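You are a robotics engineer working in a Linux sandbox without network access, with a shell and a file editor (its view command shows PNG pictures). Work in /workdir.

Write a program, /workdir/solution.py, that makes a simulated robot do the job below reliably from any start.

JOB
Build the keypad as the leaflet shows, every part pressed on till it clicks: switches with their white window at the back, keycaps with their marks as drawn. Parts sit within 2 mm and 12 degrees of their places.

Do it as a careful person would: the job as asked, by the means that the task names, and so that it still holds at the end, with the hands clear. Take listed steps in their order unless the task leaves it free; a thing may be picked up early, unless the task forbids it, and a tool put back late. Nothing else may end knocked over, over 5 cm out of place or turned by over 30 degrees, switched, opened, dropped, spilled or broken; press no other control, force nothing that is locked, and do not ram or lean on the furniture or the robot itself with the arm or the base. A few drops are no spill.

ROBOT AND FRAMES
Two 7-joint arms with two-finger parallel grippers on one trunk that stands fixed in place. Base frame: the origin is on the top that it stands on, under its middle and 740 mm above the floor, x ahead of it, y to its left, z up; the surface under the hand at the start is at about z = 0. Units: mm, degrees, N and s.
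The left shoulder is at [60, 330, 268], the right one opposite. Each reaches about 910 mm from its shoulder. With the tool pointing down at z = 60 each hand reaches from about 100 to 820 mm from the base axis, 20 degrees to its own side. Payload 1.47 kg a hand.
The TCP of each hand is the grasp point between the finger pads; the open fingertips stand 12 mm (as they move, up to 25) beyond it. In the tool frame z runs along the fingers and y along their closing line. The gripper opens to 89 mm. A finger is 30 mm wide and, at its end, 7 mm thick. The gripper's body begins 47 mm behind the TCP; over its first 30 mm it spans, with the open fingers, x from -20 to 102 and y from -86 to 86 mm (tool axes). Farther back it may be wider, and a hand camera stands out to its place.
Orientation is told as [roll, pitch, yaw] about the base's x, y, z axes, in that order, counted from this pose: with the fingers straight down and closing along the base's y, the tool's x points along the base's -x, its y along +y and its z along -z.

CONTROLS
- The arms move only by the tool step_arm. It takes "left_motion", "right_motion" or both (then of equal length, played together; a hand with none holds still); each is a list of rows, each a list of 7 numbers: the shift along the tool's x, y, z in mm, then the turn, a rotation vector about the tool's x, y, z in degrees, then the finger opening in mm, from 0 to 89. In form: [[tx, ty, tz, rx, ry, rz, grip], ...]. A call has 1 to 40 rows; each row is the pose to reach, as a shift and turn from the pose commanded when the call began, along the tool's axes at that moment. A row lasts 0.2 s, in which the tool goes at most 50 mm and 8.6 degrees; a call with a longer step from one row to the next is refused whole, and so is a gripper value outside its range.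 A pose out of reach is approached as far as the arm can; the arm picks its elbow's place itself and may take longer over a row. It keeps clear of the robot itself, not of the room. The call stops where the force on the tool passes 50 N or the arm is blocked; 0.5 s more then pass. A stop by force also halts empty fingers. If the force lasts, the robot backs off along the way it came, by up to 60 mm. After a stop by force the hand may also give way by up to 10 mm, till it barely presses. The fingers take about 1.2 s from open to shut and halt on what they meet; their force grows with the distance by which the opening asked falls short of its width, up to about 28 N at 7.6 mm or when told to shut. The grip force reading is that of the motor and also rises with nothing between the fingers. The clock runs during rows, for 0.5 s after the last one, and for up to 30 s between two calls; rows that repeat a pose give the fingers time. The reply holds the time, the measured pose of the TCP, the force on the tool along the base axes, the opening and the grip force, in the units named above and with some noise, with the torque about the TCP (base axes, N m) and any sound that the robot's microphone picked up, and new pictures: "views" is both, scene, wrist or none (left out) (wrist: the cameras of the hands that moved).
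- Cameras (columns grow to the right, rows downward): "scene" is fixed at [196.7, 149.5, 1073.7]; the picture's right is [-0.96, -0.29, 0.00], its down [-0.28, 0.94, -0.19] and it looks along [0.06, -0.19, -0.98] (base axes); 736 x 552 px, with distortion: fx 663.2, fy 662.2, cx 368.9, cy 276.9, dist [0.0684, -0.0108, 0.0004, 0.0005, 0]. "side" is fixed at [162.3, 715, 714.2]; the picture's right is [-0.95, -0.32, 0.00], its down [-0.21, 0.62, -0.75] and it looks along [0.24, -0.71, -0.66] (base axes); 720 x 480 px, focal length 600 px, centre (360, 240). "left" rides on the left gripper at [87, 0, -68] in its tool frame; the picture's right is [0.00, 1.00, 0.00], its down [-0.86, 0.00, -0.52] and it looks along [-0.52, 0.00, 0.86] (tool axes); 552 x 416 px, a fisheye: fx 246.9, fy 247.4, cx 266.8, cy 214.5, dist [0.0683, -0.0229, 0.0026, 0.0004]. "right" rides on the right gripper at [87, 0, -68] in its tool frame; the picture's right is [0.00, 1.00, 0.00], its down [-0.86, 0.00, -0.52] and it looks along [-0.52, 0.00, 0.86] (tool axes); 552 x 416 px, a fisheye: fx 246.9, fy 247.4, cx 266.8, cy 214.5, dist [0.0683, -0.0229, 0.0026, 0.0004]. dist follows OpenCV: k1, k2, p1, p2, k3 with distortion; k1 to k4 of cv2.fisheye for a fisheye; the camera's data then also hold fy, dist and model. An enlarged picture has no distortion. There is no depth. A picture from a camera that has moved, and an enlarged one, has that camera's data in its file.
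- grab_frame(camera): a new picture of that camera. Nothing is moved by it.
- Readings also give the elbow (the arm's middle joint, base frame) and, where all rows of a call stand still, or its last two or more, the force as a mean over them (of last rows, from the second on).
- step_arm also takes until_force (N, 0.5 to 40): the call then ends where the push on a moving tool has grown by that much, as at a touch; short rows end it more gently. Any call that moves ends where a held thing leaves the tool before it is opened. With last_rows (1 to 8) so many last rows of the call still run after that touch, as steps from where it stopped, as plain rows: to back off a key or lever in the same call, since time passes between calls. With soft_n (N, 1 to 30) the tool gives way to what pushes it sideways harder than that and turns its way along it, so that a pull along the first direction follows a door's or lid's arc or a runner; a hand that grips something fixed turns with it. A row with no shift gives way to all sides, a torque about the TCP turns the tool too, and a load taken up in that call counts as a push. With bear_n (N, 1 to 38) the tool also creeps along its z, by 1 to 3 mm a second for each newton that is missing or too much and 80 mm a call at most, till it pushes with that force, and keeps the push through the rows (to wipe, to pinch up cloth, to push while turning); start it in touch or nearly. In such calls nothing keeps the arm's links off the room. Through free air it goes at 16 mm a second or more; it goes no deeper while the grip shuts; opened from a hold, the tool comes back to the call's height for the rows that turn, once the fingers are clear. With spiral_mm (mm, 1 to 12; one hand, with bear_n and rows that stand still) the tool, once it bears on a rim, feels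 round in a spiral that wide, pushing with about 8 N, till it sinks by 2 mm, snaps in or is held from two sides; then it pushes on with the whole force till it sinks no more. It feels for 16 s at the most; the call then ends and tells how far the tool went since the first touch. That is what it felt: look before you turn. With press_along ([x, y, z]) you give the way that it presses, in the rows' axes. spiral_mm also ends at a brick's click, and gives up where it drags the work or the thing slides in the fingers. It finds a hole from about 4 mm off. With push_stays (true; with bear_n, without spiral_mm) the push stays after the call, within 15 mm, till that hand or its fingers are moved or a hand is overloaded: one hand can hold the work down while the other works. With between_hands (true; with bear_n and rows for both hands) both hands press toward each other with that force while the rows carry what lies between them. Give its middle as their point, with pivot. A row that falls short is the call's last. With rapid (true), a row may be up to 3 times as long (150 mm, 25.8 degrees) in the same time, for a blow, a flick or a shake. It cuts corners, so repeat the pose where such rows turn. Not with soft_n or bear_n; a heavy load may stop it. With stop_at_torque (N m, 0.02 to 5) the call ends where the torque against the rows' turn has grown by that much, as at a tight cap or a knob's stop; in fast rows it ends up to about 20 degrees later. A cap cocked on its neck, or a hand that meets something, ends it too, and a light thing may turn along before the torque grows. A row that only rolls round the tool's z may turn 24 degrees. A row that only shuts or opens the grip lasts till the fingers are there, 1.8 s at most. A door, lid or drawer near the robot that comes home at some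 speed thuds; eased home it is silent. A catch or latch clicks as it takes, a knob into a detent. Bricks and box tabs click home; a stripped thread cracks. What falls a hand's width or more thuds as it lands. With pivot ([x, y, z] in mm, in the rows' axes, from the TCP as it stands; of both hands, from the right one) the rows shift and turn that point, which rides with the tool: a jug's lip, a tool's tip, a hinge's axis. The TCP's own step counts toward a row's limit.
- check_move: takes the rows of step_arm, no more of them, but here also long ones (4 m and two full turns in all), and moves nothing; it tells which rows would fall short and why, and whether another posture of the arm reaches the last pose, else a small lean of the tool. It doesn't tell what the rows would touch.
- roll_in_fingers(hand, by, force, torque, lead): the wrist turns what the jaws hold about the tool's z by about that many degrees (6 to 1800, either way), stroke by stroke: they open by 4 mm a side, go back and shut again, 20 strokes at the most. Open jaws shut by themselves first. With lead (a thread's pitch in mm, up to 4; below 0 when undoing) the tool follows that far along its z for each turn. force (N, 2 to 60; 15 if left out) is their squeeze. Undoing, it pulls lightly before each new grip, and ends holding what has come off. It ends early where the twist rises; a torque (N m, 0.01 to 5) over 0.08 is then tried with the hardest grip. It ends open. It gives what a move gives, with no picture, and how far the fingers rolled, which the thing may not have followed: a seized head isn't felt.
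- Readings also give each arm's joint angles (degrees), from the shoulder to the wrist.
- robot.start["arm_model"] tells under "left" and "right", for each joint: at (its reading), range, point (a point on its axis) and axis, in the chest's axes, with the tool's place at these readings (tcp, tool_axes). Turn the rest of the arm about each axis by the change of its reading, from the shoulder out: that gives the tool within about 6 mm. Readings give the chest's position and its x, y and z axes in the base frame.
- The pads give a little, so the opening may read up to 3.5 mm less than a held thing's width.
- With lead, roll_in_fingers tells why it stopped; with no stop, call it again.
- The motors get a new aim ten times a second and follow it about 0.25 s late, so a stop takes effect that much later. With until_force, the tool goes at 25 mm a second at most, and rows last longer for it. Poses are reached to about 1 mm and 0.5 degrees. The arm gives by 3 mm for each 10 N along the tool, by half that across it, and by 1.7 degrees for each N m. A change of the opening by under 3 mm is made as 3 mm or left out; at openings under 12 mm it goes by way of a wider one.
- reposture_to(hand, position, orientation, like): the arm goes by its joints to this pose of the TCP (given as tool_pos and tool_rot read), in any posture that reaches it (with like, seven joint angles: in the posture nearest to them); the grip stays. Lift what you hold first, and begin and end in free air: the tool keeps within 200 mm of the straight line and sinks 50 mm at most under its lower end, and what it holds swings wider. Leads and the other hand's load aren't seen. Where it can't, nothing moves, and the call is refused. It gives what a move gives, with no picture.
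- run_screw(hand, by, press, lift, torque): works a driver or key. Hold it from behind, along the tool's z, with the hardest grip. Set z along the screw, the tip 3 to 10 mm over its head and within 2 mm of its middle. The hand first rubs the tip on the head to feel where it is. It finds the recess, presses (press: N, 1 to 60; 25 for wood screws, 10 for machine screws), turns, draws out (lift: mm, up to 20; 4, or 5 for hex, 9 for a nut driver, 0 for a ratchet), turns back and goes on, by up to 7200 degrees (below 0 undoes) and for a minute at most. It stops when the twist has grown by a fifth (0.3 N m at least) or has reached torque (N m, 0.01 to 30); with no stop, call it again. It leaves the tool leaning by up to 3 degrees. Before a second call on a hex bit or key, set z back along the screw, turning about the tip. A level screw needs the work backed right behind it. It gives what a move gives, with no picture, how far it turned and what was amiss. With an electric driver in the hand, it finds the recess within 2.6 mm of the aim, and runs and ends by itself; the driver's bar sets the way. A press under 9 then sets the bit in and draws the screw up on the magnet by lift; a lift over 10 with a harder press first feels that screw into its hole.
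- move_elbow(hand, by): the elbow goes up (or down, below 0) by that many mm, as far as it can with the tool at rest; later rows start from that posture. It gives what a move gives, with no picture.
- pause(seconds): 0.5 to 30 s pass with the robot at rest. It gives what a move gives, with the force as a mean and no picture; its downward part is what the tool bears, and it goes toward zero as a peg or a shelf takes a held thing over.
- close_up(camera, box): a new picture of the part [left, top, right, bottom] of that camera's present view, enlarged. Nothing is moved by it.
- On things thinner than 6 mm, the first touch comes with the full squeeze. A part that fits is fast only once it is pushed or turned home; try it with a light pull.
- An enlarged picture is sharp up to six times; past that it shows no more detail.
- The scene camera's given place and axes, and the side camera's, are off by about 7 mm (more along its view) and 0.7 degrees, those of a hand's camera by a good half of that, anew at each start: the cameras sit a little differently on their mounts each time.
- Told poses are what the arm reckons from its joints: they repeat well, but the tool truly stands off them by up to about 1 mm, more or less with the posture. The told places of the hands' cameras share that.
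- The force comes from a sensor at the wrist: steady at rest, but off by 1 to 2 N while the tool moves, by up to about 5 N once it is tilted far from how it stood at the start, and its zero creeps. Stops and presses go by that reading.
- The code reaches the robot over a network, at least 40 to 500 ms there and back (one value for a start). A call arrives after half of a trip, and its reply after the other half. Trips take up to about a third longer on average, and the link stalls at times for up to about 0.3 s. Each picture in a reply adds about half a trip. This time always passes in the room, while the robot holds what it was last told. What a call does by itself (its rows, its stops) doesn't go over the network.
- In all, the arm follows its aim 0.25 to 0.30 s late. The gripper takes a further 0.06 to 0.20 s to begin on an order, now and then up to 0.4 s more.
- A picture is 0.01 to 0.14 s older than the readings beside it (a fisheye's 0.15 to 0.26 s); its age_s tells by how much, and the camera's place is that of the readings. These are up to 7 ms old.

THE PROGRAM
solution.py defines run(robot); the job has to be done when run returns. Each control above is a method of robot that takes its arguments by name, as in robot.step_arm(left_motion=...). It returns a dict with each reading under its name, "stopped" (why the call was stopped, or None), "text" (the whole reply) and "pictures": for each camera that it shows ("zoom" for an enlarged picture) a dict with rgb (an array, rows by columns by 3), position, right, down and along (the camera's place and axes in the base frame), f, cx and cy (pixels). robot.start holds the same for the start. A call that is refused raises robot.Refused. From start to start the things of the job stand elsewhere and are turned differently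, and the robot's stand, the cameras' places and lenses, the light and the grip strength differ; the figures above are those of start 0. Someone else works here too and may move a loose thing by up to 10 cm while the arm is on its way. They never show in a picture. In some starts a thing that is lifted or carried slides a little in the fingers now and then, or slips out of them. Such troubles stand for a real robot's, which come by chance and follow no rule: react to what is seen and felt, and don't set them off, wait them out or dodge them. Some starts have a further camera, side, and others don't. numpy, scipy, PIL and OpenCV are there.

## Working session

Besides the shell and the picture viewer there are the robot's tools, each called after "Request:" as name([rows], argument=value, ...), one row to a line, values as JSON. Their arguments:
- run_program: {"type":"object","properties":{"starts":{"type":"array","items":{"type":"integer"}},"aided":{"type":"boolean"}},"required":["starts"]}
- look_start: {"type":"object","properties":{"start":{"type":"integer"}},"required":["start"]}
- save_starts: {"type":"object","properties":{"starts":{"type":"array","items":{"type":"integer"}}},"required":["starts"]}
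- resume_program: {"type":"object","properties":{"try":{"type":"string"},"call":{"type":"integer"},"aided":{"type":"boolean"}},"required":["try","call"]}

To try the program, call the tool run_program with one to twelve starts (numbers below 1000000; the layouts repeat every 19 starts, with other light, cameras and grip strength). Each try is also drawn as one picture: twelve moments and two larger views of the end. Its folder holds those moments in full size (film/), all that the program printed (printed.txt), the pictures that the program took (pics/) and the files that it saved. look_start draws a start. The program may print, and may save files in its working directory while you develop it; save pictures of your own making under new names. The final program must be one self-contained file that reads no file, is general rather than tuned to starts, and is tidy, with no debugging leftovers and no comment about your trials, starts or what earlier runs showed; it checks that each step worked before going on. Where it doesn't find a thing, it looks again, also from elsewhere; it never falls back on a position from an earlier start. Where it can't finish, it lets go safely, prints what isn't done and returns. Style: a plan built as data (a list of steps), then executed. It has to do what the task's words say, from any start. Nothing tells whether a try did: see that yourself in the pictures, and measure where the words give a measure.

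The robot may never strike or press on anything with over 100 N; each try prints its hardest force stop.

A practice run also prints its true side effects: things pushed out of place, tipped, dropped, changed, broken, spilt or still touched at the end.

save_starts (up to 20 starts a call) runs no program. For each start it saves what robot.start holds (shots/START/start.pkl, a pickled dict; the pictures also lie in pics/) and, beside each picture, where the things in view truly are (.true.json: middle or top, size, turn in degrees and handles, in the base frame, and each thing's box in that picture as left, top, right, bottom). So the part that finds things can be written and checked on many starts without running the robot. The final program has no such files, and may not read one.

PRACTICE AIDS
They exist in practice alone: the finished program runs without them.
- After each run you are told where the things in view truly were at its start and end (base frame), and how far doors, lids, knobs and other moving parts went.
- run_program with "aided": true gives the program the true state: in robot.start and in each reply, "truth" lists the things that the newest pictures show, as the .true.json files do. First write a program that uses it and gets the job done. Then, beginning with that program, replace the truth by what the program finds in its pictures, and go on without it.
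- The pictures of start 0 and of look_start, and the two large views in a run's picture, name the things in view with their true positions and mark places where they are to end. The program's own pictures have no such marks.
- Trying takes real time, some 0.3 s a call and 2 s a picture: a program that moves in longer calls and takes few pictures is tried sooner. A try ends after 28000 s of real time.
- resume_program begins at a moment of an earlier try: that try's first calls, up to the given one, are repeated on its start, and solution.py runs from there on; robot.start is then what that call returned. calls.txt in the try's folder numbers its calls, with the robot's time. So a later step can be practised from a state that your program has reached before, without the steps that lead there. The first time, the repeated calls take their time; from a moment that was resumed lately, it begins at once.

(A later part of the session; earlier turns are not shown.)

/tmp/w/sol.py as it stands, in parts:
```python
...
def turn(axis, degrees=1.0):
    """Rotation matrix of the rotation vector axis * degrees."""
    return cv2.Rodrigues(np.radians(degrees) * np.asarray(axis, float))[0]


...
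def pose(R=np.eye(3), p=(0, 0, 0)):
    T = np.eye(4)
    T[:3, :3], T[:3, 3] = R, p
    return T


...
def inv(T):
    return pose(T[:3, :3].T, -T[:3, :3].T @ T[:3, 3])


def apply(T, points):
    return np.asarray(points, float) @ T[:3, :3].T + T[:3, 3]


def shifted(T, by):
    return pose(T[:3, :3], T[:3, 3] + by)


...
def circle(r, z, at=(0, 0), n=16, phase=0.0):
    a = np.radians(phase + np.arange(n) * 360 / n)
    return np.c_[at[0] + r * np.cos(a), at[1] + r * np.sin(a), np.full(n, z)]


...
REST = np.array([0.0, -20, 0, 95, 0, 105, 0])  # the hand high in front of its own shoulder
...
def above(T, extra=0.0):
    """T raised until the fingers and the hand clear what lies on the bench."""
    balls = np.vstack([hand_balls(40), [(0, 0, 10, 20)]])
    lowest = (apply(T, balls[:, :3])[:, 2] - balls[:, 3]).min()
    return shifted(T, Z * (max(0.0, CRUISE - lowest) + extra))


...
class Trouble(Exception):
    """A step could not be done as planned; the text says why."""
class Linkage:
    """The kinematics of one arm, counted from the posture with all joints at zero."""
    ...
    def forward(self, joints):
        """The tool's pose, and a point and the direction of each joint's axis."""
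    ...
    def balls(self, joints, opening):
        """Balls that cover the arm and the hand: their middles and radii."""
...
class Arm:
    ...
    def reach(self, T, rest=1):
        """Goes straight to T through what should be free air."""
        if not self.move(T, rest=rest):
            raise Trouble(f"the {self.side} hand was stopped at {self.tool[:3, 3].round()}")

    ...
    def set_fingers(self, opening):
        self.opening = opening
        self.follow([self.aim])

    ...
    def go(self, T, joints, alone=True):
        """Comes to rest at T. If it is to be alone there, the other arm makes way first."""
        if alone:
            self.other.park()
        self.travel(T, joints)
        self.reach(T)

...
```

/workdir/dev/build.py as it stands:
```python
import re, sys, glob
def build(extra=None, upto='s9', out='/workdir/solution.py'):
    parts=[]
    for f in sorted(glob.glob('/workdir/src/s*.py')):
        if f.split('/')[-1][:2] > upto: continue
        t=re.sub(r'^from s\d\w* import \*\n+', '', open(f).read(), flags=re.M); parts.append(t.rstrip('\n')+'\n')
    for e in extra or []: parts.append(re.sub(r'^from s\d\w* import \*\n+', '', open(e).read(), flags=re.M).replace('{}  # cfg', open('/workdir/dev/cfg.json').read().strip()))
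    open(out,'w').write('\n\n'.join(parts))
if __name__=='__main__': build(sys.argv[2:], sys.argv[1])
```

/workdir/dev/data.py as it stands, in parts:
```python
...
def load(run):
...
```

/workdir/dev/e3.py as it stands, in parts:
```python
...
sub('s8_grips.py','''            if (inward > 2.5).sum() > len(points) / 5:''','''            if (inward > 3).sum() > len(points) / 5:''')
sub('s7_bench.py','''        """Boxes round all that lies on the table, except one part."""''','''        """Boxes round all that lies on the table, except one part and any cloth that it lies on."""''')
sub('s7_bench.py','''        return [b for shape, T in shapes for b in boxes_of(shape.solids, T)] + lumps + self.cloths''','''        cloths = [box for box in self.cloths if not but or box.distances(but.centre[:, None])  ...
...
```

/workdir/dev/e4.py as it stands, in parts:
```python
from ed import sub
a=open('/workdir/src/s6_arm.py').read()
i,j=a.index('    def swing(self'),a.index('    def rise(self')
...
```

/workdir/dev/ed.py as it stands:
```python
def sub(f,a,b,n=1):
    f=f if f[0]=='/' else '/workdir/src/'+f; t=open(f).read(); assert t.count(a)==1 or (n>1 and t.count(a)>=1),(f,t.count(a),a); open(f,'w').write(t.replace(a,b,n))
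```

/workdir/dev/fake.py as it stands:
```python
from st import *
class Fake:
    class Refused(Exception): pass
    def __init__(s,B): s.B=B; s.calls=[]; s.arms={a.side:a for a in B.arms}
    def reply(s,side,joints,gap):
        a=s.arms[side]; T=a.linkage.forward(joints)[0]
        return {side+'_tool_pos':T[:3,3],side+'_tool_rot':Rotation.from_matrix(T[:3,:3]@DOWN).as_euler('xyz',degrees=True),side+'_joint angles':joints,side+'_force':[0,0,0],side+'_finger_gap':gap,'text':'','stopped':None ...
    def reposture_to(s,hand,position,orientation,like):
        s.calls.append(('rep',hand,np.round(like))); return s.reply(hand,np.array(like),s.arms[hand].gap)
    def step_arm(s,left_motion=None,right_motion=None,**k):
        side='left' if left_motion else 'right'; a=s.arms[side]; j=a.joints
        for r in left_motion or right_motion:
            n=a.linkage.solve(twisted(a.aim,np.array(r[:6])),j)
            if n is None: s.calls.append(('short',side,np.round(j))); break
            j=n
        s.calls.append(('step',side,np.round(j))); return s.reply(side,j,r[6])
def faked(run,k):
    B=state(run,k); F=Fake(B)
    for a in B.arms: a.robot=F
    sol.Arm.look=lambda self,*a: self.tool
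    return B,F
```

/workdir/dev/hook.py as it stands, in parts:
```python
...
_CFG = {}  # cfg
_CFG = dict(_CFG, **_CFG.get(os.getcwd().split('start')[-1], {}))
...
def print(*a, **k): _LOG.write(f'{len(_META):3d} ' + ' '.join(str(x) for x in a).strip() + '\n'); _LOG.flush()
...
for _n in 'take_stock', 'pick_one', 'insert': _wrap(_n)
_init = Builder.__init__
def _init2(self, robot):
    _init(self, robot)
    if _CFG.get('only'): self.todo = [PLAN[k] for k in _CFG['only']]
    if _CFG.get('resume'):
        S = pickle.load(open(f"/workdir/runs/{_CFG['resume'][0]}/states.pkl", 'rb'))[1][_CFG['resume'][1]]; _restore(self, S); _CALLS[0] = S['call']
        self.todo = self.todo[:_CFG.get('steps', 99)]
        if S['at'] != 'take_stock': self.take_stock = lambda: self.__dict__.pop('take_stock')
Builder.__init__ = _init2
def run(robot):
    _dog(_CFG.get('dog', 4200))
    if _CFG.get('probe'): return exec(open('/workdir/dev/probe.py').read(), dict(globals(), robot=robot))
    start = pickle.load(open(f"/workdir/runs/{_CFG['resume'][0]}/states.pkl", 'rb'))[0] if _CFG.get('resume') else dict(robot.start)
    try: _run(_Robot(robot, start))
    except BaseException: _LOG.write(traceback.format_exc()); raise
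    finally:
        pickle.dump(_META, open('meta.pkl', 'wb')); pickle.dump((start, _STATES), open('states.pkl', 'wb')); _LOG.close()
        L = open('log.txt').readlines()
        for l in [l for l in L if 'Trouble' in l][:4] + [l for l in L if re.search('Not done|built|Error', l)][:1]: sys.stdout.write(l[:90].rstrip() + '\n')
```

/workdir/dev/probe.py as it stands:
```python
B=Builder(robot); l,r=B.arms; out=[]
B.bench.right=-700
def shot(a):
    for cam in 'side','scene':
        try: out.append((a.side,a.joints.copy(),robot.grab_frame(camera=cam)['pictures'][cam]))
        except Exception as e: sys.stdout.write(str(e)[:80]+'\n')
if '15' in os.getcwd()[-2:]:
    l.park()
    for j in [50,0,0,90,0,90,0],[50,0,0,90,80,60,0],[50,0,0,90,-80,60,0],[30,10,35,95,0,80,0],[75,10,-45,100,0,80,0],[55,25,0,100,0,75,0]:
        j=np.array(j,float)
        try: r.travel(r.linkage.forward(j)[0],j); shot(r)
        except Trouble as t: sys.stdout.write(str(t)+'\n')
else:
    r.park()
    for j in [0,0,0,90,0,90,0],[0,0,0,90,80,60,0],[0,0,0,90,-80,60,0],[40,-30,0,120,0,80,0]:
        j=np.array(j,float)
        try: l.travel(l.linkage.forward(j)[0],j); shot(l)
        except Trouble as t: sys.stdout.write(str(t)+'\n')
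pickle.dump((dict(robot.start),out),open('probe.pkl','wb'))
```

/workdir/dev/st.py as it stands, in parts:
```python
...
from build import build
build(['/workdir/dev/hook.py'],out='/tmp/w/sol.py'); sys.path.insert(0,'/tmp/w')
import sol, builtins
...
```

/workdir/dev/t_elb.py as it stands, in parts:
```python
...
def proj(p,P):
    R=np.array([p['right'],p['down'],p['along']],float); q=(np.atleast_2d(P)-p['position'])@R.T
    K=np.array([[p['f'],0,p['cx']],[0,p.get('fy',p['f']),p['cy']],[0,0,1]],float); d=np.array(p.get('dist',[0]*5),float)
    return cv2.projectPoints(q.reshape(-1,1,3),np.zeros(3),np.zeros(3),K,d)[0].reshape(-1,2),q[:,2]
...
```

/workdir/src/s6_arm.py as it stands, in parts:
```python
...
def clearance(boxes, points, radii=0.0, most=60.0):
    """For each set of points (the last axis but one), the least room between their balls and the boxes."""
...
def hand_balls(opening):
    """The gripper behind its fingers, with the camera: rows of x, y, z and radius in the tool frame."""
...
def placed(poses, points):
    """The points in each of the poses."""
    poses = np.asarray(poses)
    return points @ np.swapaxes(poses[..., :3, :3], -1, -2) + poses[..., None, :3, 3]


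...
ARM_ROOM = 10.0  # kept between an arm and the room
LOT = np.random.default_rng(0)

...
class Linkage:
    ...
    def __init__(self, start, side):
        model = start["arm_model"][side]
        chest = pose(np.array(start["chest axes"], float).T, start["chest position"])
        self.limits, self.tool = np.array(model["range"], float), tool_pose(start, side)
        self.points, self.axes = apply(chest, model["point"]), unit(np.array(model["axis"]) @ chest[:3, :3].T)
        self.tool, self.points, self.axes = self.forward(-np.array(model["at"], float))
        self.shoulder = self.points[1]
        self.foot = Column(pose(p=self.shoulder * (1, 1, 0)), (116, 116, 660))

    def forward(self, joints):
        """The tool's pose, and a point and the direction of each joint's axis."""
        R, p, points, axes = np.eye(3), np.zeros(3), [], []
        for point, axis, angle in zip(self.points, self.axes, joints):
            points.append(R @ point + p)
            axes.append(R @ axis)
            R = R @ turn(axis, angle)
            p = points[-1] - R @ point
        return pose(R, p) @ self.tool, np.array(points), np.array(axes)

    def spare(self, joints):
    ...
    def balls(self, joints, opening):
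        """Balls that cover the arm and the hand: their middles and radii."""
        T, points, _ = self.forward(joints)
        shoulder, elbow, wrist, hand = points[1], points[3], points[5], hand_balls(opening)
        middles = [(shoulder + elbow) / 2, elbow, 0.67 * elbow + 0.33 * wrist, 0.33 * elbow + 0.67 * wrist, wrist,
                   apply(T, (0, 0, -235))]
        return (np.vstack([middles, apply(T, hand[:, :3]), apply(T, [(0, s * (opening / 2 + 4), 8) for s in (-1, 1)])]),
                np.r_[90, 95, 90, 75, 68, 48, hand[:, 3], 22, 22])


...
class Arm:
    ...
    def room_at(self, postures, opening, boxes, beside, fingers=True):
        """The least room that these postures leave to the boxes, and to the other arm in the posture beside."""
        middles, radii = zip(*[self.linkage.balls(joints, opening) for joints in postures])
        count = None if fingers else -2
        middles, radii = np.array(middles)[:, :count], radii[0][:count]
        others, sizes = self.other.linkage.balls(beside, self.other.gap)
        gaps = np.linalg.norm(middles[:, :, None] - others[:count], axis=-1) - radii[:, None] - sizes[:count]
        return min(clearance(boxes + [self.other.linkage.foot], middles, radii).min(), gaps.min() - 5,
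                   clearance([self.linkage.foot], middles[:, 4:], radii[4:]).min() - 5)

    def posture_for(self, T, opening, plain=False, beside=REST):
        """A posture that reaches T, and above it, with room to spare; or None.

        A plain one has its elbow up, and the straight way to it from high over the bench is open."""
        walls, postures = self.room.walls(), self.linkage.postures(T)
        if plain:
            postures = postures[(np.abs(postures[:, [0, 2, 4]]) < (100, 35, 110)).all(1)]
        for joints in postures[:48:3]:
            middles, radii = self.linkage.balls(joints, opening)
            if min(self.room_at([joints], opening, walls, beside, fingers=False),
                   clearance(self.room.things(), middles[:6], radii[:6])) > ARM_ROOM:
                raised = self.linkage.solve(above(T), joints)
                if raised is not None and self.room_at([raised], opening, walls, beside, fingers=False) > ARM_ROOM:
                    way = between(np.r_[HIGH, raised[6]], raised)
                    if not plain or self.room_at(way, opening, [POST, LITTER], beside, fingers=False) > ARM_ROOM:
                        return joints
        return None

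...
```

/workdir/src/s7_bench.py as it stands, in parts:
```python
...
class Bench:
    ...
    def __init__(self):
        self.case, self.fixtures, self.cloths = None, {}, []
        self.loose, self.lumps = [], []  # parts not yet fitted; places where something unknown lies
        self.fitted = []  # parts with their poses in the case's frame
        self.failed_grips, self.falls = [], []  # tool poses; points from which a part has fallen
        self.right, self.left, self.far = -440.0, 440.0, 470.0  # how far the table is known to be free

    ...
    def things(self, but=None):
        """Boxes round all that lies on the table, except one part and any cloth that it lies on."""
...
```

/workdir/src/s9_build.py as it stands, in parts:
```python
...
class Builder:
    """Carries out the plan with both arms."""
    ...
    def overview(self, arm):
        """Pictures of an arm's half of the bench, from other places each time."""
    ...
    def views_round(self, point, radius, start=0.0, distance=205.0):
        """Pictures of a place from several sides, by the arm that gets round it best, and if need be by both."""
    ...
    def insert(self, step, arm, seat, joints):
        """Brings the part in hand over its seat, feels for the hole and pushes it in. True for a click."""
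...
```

Request:
run_program(starts=[15,12], aided=true)

```text
start 15: the program ran to its end; ended at 26 s after 20 calls; force stops 0; side effects: none; picture: runs/035_start15/film.png
truly, at the start (base frame, mm): keypad case middle [412.0, -132.0, 26.0], turned -81.0 degrees; key switch middle [246.0, 204.0, 17.0], turned -64.0 degrees; key switch middle [285.0, 115.0, 19.0], turned 0.0 degrees; key switch middle [194.0, 54.0, 9.0], turned -19.0 degrees; key switch middle [407.0, 156.0, 17.0], turned 87.0 degrees; key switch middle [355.0, 115.0, 19.0], turned 0.0 degrees; key switch middle [380.0, 23.0, 17.0], turned 99.0 degrees; red keycap middle [340.0, -295.0, 13.0], turned -90.0 degrees; white keycap middle [171.0, -200.0, 5.0], turned -11.0 degrees; blue keycap middle [311.0, -393.0, 13.0], turned 120.0 degrees; yellow keycap middle [252.0, -374.0, 13.0], turned -85.0 degrees; grey keycap middle [340.0, -240.0, 13.0], turned -90.0 degrees; green keycap middle [202.0, -313.0, 10.0], turned 11.0 degrees; knurled knob middle [504.0, 2.0, 16.0], turned -15.0 degrees; knurled knob middle [472.0, -370.0, 16.0], turned -121.0 degrees; controller module middle [466.0, 227.0, 14.0], turned -111.0 degrees
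truly, at the end (base frame, mm): keypad case middle [412.0, -132.0, 26.0], turned -81.0 degrees; key switch middle [246.0, 204.0, 17.0], turned -64.0 degrees; key switch middle [285.0, 115.0, 19.0], turned 0.0 degrees; key switch middle [194.0, 54.0, 9.0], turned -19.0 degrees; key switch middle [407.0, 156.0, 17.0], turned 87.0 degrees; key switch middle [355.0, 115.0, 19.0], turned 0.0 degrees; key switch middle [380.0, 23.0, 17.0], turned 99.0 degrees; red keycap middle [340.0, -295.0, 13.0], turned -90.0 degrees; white keycap middle [171.0, -200.0, 5.0], turned -11.0 degrees; blue keycap middle [311.0, -393.0, 13.0], turned 120.0 degrees; yellow keycap middle [252.0, -374.0, 13.0], turned -85.0 degrees; grey keycap middle [340.0, -240.0, 13.0], turned -90.0 degrees; green keycap middle [202.0, -313.0, 10.0], turned 11.0 degrees; knurled knob middle [504.0, 2.0, 16.0], turned -15.0 degrees; knurled knob middle [472.0, -370.0, 16.0], turned -121.0 degrees; controller module middle [466.0, 227.0, 14.0], turned -111.0 degrees

start 12: the program ran to its end; ended at 18 s after 14 calls; force stops 0; side effects: none; picture: runs/035_start12/film.png
truly, at the start (base frame, mm): keypad case middle [380.0, 27.0, 26.0], turned 99.0 degrees; key switch middle [277.0, 368.0, 8.0], turned -179.0 degrees; key switch middle [285.0, 215.0, 19.0], turned 0.0 degrees; key switch middle [247.0, 140.0, 17.0], turned -56.0 degrees; key switch middle [409.0, 232.0, 17.0], turned 11.0 degrees; key switch middle [355.0, 215.0, 19.0], turned 0.0 degrees; key switch middle [391.0, 168.0, 17.0], turned 87.0 degrees; red keycap middle [340.0, -195.0, 13.0], turned -90.0 degrees; white keycap middle [298.0, -129.0, 13.0], turned 54.0 degrees; blue keycap middle [335.0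, -277.0, 13.0], turned -70.0 degrees; yellow keycap middle [196.0, -268.0, 8.0], turned -73.0 degrees; grey keycap middle [340.0, -140.0, 13.0], turned -90.0 degrees; green keycap middle [254.0, -204.0, 13.0], turned 1.0 degrees; knurled knob middle [387.0, -130.0, 16.0], turned -115.0 degrees; knurled knob middle [388.0, -281.0, 16.0], turned -71.0 degrees; controller module middle [326.0, 330.0, 14.0], turned -64.0 degrees
truly, at the end (base frame, mm): keypad case middle [380.0, 27.0, 26.0], turned 99.0 degrees; key switch middle [277.0, 368.0, 8.0], turned -179.0 degrees; key switch middle [285.0, 215.0, 19.0], turned 0.0 degrees; key switch middle [247.0, 140.0, 17.0], turned -56.0 degrees; key switch middle [409.0, 232.0, 17.0], turned 11.0 degrees; key switch middle [355.0, 215.0, 19.0], turned 0.0 degrees; key switch middle [391.0, 168.0, 17.0], turned 87.0 degrees; red keycap middle [340.0, -195.0, 13.0], turned -90.0 degrees; white keycap middle [298.0, -129.0, 13.0], turned 54.0 degrees; blue keycap middle [335.0, -277.0, 13.0], turned -70.0 degrees; yellow keycap middle [196.0, -268.0, 8.0], turned -73.0 degrees; grey keycap middle [340.0, -140.0, 13.0], turned -90.0 degrees; green keycap middle [254.0, -204.0, 13.0], turned 1.0 degrees; knurled knob middle [387.0, -130.0, 16.0], turned -115.0 degrees; knurled knob middle [388.0, -281.0, 16.0], turned -71.0 degrees; controller module middle [326.0, 330.0, 14.0], turned -64.0 degrees
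```

```bash
cd /workdir/dev; cat > t_elb2.py <<'E'
from t_elb import *
# joint index (point), then offsets along the axes of joints 2..6 (index 1..5), radius
LINKS=[(1,0,0,0,0,0,60),(1,65,0,0,0,0,58),(1,55,95,0,0,0,55),(1,0,150,0,0,0,55),(1,0,230,0,0,0,55),
 (3,0,0,0,0,0,58),(3,0,0,-65,0,0,55),(4,0,0,-55,40,0,58),(4,0,0,0,110,0,58),(4,0,0,0,190,0,55),(4,0,0,0,260,45,55),(5,0,0,0,0,50,55),(5,0,0,0,0,0,55)]
def model(L,j):
    T,P,A=L.forward(j); P=P.copy()
    P[4]=P[5]+((P[3]-P[5])@A[4])*A[4]
    K=np.array(LINKS,float); return P[K[:,0].astype(int)]+K[:,1:6]@A[1:6],K[:,6],P,A,T
ims=[]
for r,cam in ('035_start15',0),('035_start12',0):
    S,out=pickle.load(open(f'/workdir/runs/{r}/probe.pkl','rb'))
    for side,j,p in out[cam::2]:
        L=Linkage(S,side); m,rad,P,A,T=model(L,j); m=np.vstack([m,apply(T,[(0,0,-235),(0,0,-280)])]); rad=np.r_[rad,48,55]; px,z=proj(p,m); im=np.ascontiguousarray(p['rgb'][...,::-1]); im=cv2.resize(im,None,fx=2,fy=2)
        for a,zz,rr in zip(px,z,rad): cv2.circle(im,tuple(np.int32(2*a)),int(2*p['f']*rr/zz),(0,200,0),2)
        if r[-2:]=='12': im=im[:600,400:1300]
        ims.append(cv2.resize(im,(600,400),interpolation=cv2.INTER_AREA))
print(L.points.round(1),L.axes.round(2),L.tool[:3,3])
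ims=ims[:9]; cv2.imwrite('/workdir/dev/v.png',np.vstack([np.hstack(ims[k:k+3]) for k in (0,3,6)]))
E
python t_elb2.py
```

```text
[[  59.9  330.1  268. ]
 [  59.9  330.1  268. ]
 [  59.9  330.1  561.1]
 [ 112.4  330.1  561. ]
 [  34.8  330.1  903.6]
 [  34.8  330.1  903.6]
 [ -41.1  330.1 1000.6]] [[ 0.  0. -1.]
 [-0.  1.  0.]
 [ 0.  0. -1.]
 [-0.  1. -0.]
 [ 0. -0. -1.]
 [-0.  1. -0.]
 [-0.  0. -1.]] [ -41.05  330.02 1150.42]
```

View /workdir/dev/v.png

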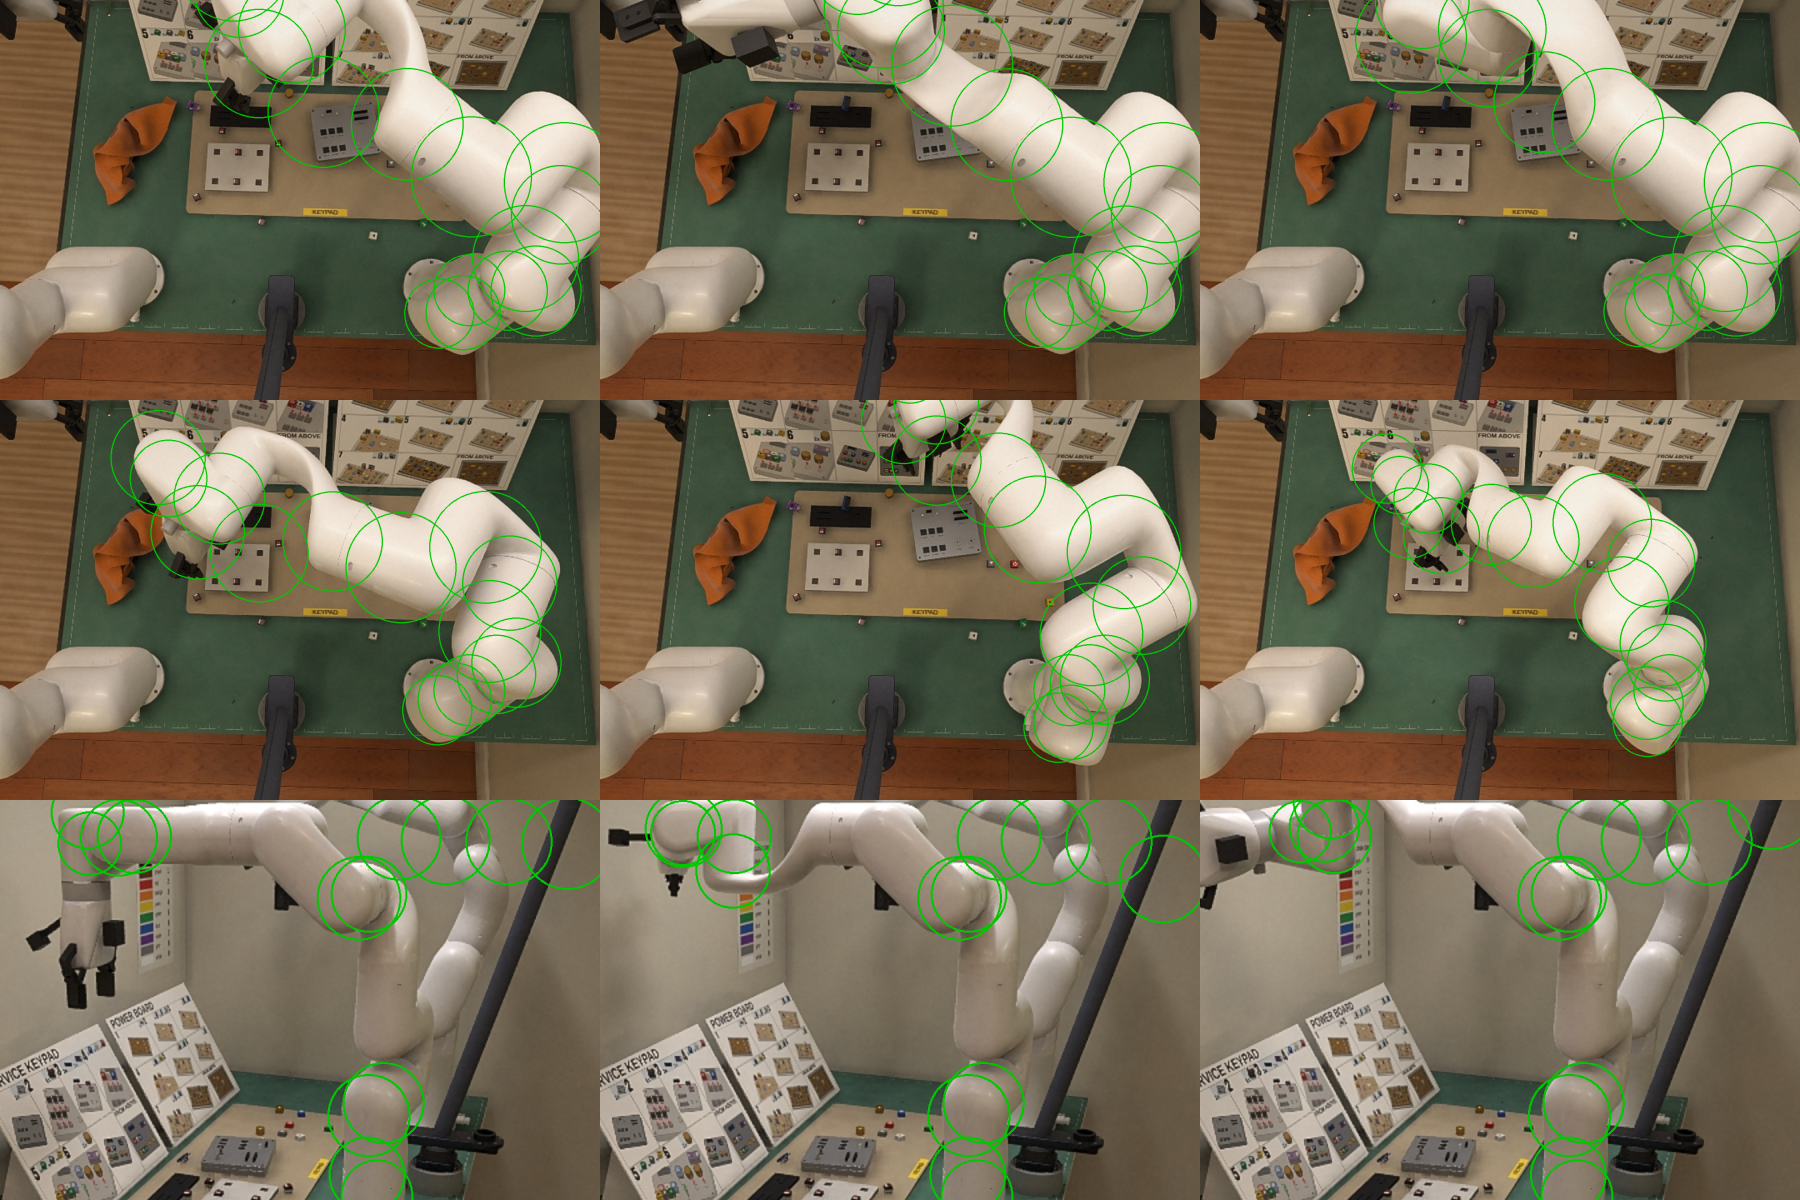

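```bash
cd /workdir/dev; grep -n "balls(\|middles\|radii" ../src/s6_arm.py ../src/s8_grips.py ../src/s9_build.py | cut -c1-150 | grep -v "^.*def clearance" | head -30; cat > /tmp/e2.py <<'E'
import sys; sys.path.insert(0,'/workdir/dev')
from ed import sub
f='s6_arm.py'
sub(f,'''        self.tool, self.points, self.axes = self.forward(-np.array(model["at"], float))
        self.shoulder = self.points[1]
''','''        self.tool, self.points, self.axes = self.forward(-np.array(model["at"], float))
        self.shoulder = self.points[1]
        self.middles = self.shoulder + LINKS[:, 1:4] * (1, np.sign(self.shoulder[1]), 1)
''')
sub(f,'''    def forward(self, joints):
        """The tool's pose, and a point and the direction of each joint's axis."""
        R, p, points, axes = np.eye(3), np.zeros(3), [], []
        for point, axis, angle in zip(self.points, self.axes, joints):
            points.append(R @ point + p)
            axes.append(R @ axis)
            R = R @ turn(axis, angle)
            p = points[-1] - R @ point
        return pose(R, p) @ self.tool, np.array(points), np.array(axes)
''','''    def motions(self, joints):
        """How each link has moved from the zero posture."""
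        steps = np.tile(np.eye(4), (7, 1, 1))
        steps[:, :3, :3] = [turn(axis, angle) for axis, angle in zip(self.axes, joints)]
        steps[:, :3, 3] = self.points - (steps[:, :3, :3] @ self.points[..., None])[..., 0]
        return np.array(list(itertools.accumulate(steps, np.matmul)))

    def forward(self, joints):
        """The tool's pose, and a point and the direction of each joint's axis."""
        links = self.motions(joints)
        axes = (links[:, :3, :3] @ self.axes[..., None])[..., 0]
        return links[-1] @ self.tool, placed(links, self.points[:, None])[:, 0], axes
''')
sub(f,'''        T, points, _ = self.forward(joints)
        shoulder, elbow, wrist, hand = points[1], points[3], points[5], hand_balls(opening)
        middles = [(shoulder + elbow) / 2, elbow, 0.67 * elbow + 0.33 * wrist, 0.33 * elbow + 0.67 * wrist, wrist,
                   apply(T, (0, 0, -235))]
        return (np.vstack([middles, apply(T, hand[:, :3]), apply(T, [(0, s * (opening / 2 + 4), 8) for s in (-1, 1)])]),
                np.r_[90, 95, 90, 75, 68, 48, hand[:, 3], 22, 22])
''','''        links = self.motions(joints)
        hand = np.vstack([hand_balls(opening), [(0, s * (opening / 2 + 4), 8, 22) for s in (-1, 1)]])
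        middles = placed(links[LINKS[:, 0] - 1], self.middles[:, None])[:, 0]
        return np.vstack([middles, apply(links[-1] @ self.tool, hand[:, :3])]), np.r_[LINKS[:, 4], hand[:, 3]]
''')
sub(f,'''LOT = np.random''','''# Balls that cover an arm as it points straight up: link, place (ahead of, out from and above the shoulder), radius.
LINKS = np.array([(2, 0, -62, 0, 60), (2, 0, -55, 95, 60), (2, 0, 0, 130, 58), (3, 10, 0, 215, 58), (3, 52, 0, 293, 58),
                  (4, 52, 68, 293, 58), (4, 14, 68, 340, 58), (4, -25, 62, 392, 58), (4, -25, 0, 415, 58),
                  (5, -25, 5, 490, 54), (5, -25, 48, 560, 50), (5, -25, 48, 635, 54),
                  (6, -25, -5, 635, 54), (6, -101, 0, 615, 54), (6, -101, 0, 675, 50)])
LOT = np.random''')
sub(f,"clearance([self.linkage.foot], middles[:, 4:], radii[4:]).min() - 5)","clearance([self.linkage.foot], middles[:, 10:], radii[10:]).min() - 5)")
sub(f,"clearance(self.room.things(), middles[:6], radii[:6])","clearance(self.room.things(), middles[:len(LINKS)], radii[:len(LINKS)])")
E
python /tmp/e2.py; sed -i 's/m,rad,P,A,T=model(L,j); m=np.vstack.*rad=np.r_\[rad,48,55\];/m,rad=L.balls(j,89);/' t_elb2.py; python t_elb2.py >/dev/null
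```

```text
../src/s6_arm.py:53:    room, reach = np.full(columns.shape[1], np.inf, np.float32), np.max(radii) + most
../src/s6_arm.py:61:    return np.minimum((room.reshape(points.shape[:-1]) - radii).min(-1), most)
../src/s6_arm.py:84:def hand_balls(opening):
../src/s6_arm.py:116:    balls = np.vstack([hand_balls(40), [(0, 0, 10, 20)]])
../src/s6_arm.py:204:    def balls(self, joints, opening):
../src/s6_arm.py:205:        """Balls that cover the arm and the hand: their middles and radii."""
../src/s6_arm.py:207:        shoulder, elbow, wrist, hand = points[1], points[3], points[5], hand_balls(opening)
../src/s6_arm.py:208:        middles = [(shoulder + elbow) / 2, elbow, 0.67 * elbow + 0.33 * wrist, 0.33 * elbow + 0.67 * wrist, wrist,
../src/s6_arm.py:210:        return (np.vstack([middles, apply(T, hand[:, :3]), apply(T, [(0, s * (opening / 2 + 4), 8) for s in (-1, 1)])]),
../src/s6_arm.py:307:        middles, radii = zip(*[self.linkage.balls(joints, opening) for joints in postures])
../src/s6_arm.py:309:        middles, radii = np.array(middles)[:, :count], radii[0][:count]
../src/s6_arm.py:310:        others, sizes = self.other.linkage.balls(beside, self.other.gap)
../src/s6_arm.py:311:        gaps = np.linalg.norm(middles[:, :, None] - others[:count], axis=-1) - radii[:, None] - sizes[:count]
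../src/s6_arm.py:312:        return min(clearance(boxes + [self.other.linkage.foot], middles, radii).min(), gaps.min() - 5,
../src/s6_arm.py:313:                   clearance([self.linkage.foot], middles[:, 4:], radii[4:]).min() - 5)
../src/s6_arm.py:323:            middles, radii = self.linkage.balls(joints, opening)
../src/s6_arm.py:325:                   clearance(self.room.things(), middles[:6], radii[:6])) > ARM_ROOM:
../src/s8_grips.py:116:    balls = hand_balls(width + 2 * PLAY)
```

View /workdir/dev/v.png

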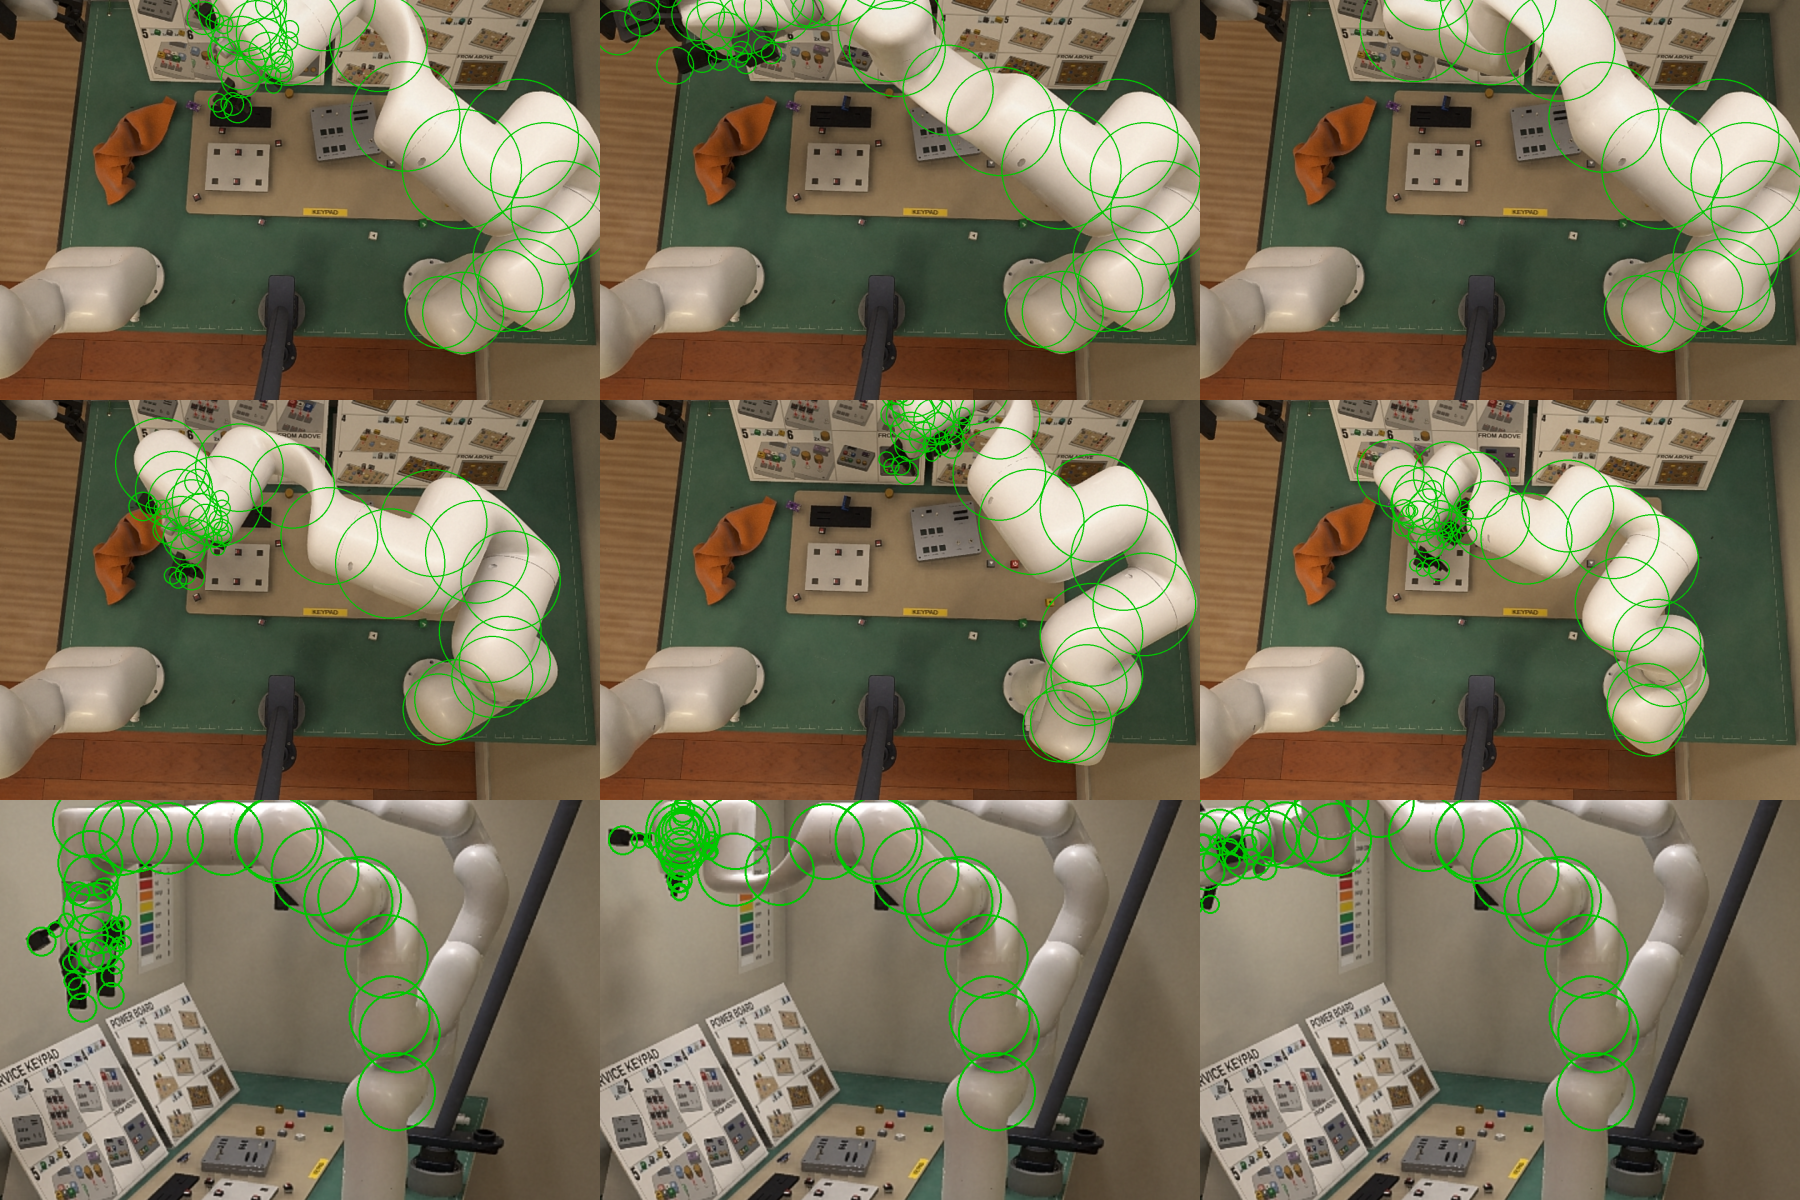

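```bash
cd /workdir/dev; python - <<'E'
from ed import sub
sub('s7_bench.py','-440.0, 440.0, 470.0','-478.0, 478.0, 470.0')
E
cat smoke.py; cat > t_x.py <<'E'
from fake import *
import time
B,F=faked('031_start18',44); a=B.arms[1]
for j in [14.7, -47.7, 11.7, 141.8, 18.4, 74.8, -15.4],[17,-50,10,144,18,74,-15],REST:
    m,r=a.linkage.balls(np.array(j),89); print((m[:,1]-r).min())
for run in sorted(os.listdir('/workdir/runs')):
    if run[:3] not in ('026','031') : continue
    S=pickle.load(open(f'/workdir/runs/{run}/states.pkl','rb'))[1]
    B,F=faked(run,0); B.bench.right,B.bench.left=-478.,478.; t=time.time()
    n=[len(B.overview(a)) for a in B.arms]
    B,F=faked(run,1); V=[len(B.views_round(p.centre,38)) for p in B.bench.loose]
    print(run,B.bench.right,n,V,round(time.time()-t))
E
timeout 560 python t_x.py
```

```text
from fake import *
import time
for run in sys.argv[1:] or ('026_start6','026_start16','030_start18','030_start15','022_start0'):
    B,F=faked(run,0); t=time.time()
    n=[len(B.overview(a)) for a in sorted(B.arms,key=lambda a:a.parked)]
    S=pickle.load(open(f'/workdir/runs/{run}/states.pkl','rb'))[1]
    case=S[1]['bench']['case'] if S[1]['bench']['case'] is not None else flat_pose(412,-132,30,-81)
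    B.bench.case=case; m=[]
    def cal(lens,f,views,case): m.append(len(views)); return case,0.1
    sol.calibrate=cal; sol.mat_colour=lambda *a:1
    for a in B.arms: B.calibrate(a)
    B,F=faked(run,1); 
    k=[len(B.views_round(p.centre,38)) for p in B.bench.loose]
    print(run,n,m,k,round(time.time()-t))
-485.87356729510907
-496.93208180443537
-455.92181918181285
026_start16 -634.5 [6, 4] [3, 3, 3, 3, 3, 3, 3, 3, 3, 3, 3, 3, 3, 3, 3, 3] 5
026_start2 -582.0 [6, 4] [3, 3, 3, 3, 3, 3, 3, 3, 3, 3, 3, 3, 3, 3, 3, 3] 2
026_start26 -631.5 [6, 4] [3, 3, 3, 3, 3, 3, 3, 3, 3, 3, 3, 3, 3, 3, 3, 3] 2
026_start31 -585.0 [6, 4] [3, 3, 3, 3, 3, 3, 3, 3, 3, 3, 3, 3, 3, 3, 3, 3] 3
026_start5 -535.5 [6, 4] [3, 3, 3, 3, 3, 3, 3, 3, 3, 3, 3, 3, 3, 3, 3, 3] 4
026_start6 -586.5 [6, 4] [3, 3, 3, 3, 3, 3, 3, 3, 3, 3, 3, 3, 3, 3, 3, 3] 4
031_start13 -634.5 [6, 4] [3, 3, 3, 3, 3, 3, 3, 3, 3, 3, 3, 3, 3, 3, 3, 3] 3
031_start14 -583.5 [6, 4] [3, 3, 3, 3, 3, 3, 3, 3, 3, 3, 3, 3, 3, 3, 3, 3] 2
031_start15 -682.5 [6, 4] [3, 3, 3, 3, 3, 3, 3, 3, 3, 3, 3, 3, 3, 3, 3, 3] 3
031_start18 -484.5 [6, 4] [3, 3, 3, 3, 3, 3, 3, 3, 3, 3, 3, 3, 3, 3, 3, 3] 4
031_start6 -585.0 [6, 4] [3, 3, 3, 3, 3, 3, 3, 3, 3, 3, 3, 3, 3, 3, 3, 3] 5
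031_start9 -583.5 [6, 4] [3, 3, 3, 3, 3, 3, 3, 3, 3, 3, 3, 3, 3, 3, 3, 3] 3
```

```bash
cd /workdir/dev; python - <<'E'
from ed import sub
f='/workdir/dev/hook.py'
sub(f,"        self.todo = self.todo[:_CFG.get('steps', 99)]\n","")
sub(f,"_init = Builder.__init__\n","""_fit, _N = Builder.fit, [0]
class _Enough(Exception): pass
def _fit2(self, step):
    _fit(self, step); _N[0] += 1
    if _N[0] >= _CFG.get('steps', 99): raise _Enough
Builder.fit = _fit2
_init = Builder.__init__
""")
sub(f,"    except BaseException:","    except _Enough: print('Enough built')\n    except BaseException:")
E
echo '{"9":{"resume":["031_start9",3],"steps":2}}' > cfg.json; cd ..; python dev/build.py s9 dev/hook.py
```

```text
(no output)
```

Request:
resume_program(try="031_start9", call=245, aided=true)

```text
start 9: the program ran to its end; ended at 552 s after 156 calls; force stops 0; side effects: none; picture: runs/036_start9/film.png
truly, at the start (base frame, mm): keypad case middle [339.0, 5.0, 26.0], turned 20.0 degrees; key switch middle [234.0, 278.0, 17.0], turned 22.0 degrees; key switch middle [285.0, 215.0, 19.0], turned 0.0 degrees; key switch middle [187.0, 160.0, 9.0], turned 77.0 degrees; key switch middle [366.0, 313.0, 17.0], turned 49.0 degrees; key switch middle [355.0, 215.0, 19.0], turned 0.0 degrees; key switch middle [320.0, 116.0, 17.0], turned -16.0 degrees; red keycap middle [353.0, -174.0, 13.0], turned -81.0 degrees; white keycap middle [226.0, -113.0, 13.0], turned -109.0 degrees; blue keycap middle [376.0, -293.0, 13.0], turned 2.0 degrees; yellow keycap middle [266.0, -317.0, 10.0], turned 62.0 degrees; grey keycap middle [340.0, -140.0, 13.0], turned -90.0 degrees; green keycap middle [259.0, -253.0, 13.0], turned -85.0 degrees; knurled knob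 middle [471.0, 1.0, 16.0], turned 16.0 degrees; knurled knob middle [375.0, -213.0, 16.0], turned 66.0 degrees; controller module middle [312.0, 300.0, 14.0], turned -176.0 degrees
truly, at the end (base frame, mm): keypad case middle [339.0, 5.0, 26.0], turned 20.0 degrees; key switch middle [234.0, 278.0, 17.0], turned 22.0 degrees; key switch middle [285.0, 215.0, 19.0], turned 0.0 degrees; key switch middle [187.0, 160.0, 9.0], turned 77.0 degrees; key switch middle [308.0, -4.0, 31.0], turned 20.0 degrees; key switch middle [355.0, 215.0, 19.0], turned 0.0 degrees; key switch middle [290.0, -11.0, 31.0], turned 20.0 degrees; red keycap middle [353.0, -174.0, 13.0], turned -81.0 degrees; white keycap middle [226.0, -113.0, 13.0], turned -109.0 degrees; blue keycap middle [376.0, -293.0, 13.0], turned 2.0 degrees; yellow keycap middle [266.0, -318.0, 10.0], turned 62.0 degrees; grey keycap middle [340.0, -140.0, 13.0], turned -90.0 degrees; green keycap middle [259.0, -253.0, 13.0], turned -85.0 degrees; knurled knob middle [471.0, 1.0, 16.0], turned 16.0 degrees; knurled knob middle [375.0, -213.0, 16.0], turned 66.0 degrees; controller module middle [312.0, 300.0, 14.0], turned -176.0 degrees
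 29 Enough built
```

```bash
cd /workdir; W=260 dev/lg 036_start9 'comb|inspect|Trouble|pick |set down|handover|seated|peck' 0 170 | head -40
```

```text
 13 inspect 3 [399. 238.5 13.] switch 0.84 0.08 [397.12 238.61 15.33] 32.8 162.98
 13 pick left switch [319.64 116.15 16.96] 0.09 3.63 14.38 [0. 0. 1.53] [0. 0. -1.]
 19 peck [0. 0.] [0.1 -0.14] [0.34 0.39 0. 0.23 0.06 -0.19] 4.21 [-0.04 -1.23 -2.2] 0
 19 peck [0.55 0.] [1. 0.3] [0.33 -0.46 -0.01 0.13 0.06 -0.19] 3.1 [-0.12 -0.08 0.25] 0
 21 seated [0.12 0.09 0.15 -0.17 0.08 0.19] 0.81
 21 pick left switch [397.72 238.43 16.3] 32.8 4.3 14.38 [4.5 0. 1.53] [0. 0. -1.]
 27 peck [0. 0.] [-0.3 0.47] [0.44 -0.64 -0.01 -0.09 -0.07 0.07] 3.89 [-1.32 0.16 -1.79] 0
 27 peck [0.55 0.] [0.09 0.3] [-0.14 0.32 0. -0.09 0.03 0.07] 3.59 [-0.09 0.38 -0.37] 0
 29 seated [-0.13 0. 0.6 -0.08 -0.62 0.13] 0.81
```

```bash
cd /workdir/dev; python - <<'E'
from ed import sub
f='/workdir/dev/hook.py'
sub(f,"_init = Builder.__init__\n","""_insert, _RNG, _DROPPED = Builder.insert, np.random.default_rng(int('0' + ''.join(c for c in os.getcwd() if c.isdigit()))), set()
def _insert2(self, step, arm, seat, joints):
    if (step.kind, step.place) not in _DROPPED and _RNG.uniform() < _CFG.get('drop', 0):
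        _DROPPED.add((step.kind, step.place))
        arm.go(above(seat @ inv(arm.held.pose), 10), joints); to = (self.bench.case[:3, 3] - seat[:3, 3]) * _RNG.uniform(0, .8) + _RNG.normal(0, 10, 3)
        arm.reach(shifted(arm.aim, to * (1, 1, 0))); kind, arm.held = arm.held.kind, None; arm.set_fingers(arm.gap + 20)
        self.bench.falls.append(arm.tool[:3, 3]); raise Trouble(f'TEST let go of the {kind}')
    _DROPPED.add((step.kind, step.place))
    return _insert(self, step, arm, seat, joints)
Builder.insert = _insert2
_init = Builder.__init__
""")
E
echo '{"drop":0.4}' > cfg.json; cd ..; python dev/build.py s9 dev/hook.py
```

```text
(no output)
```

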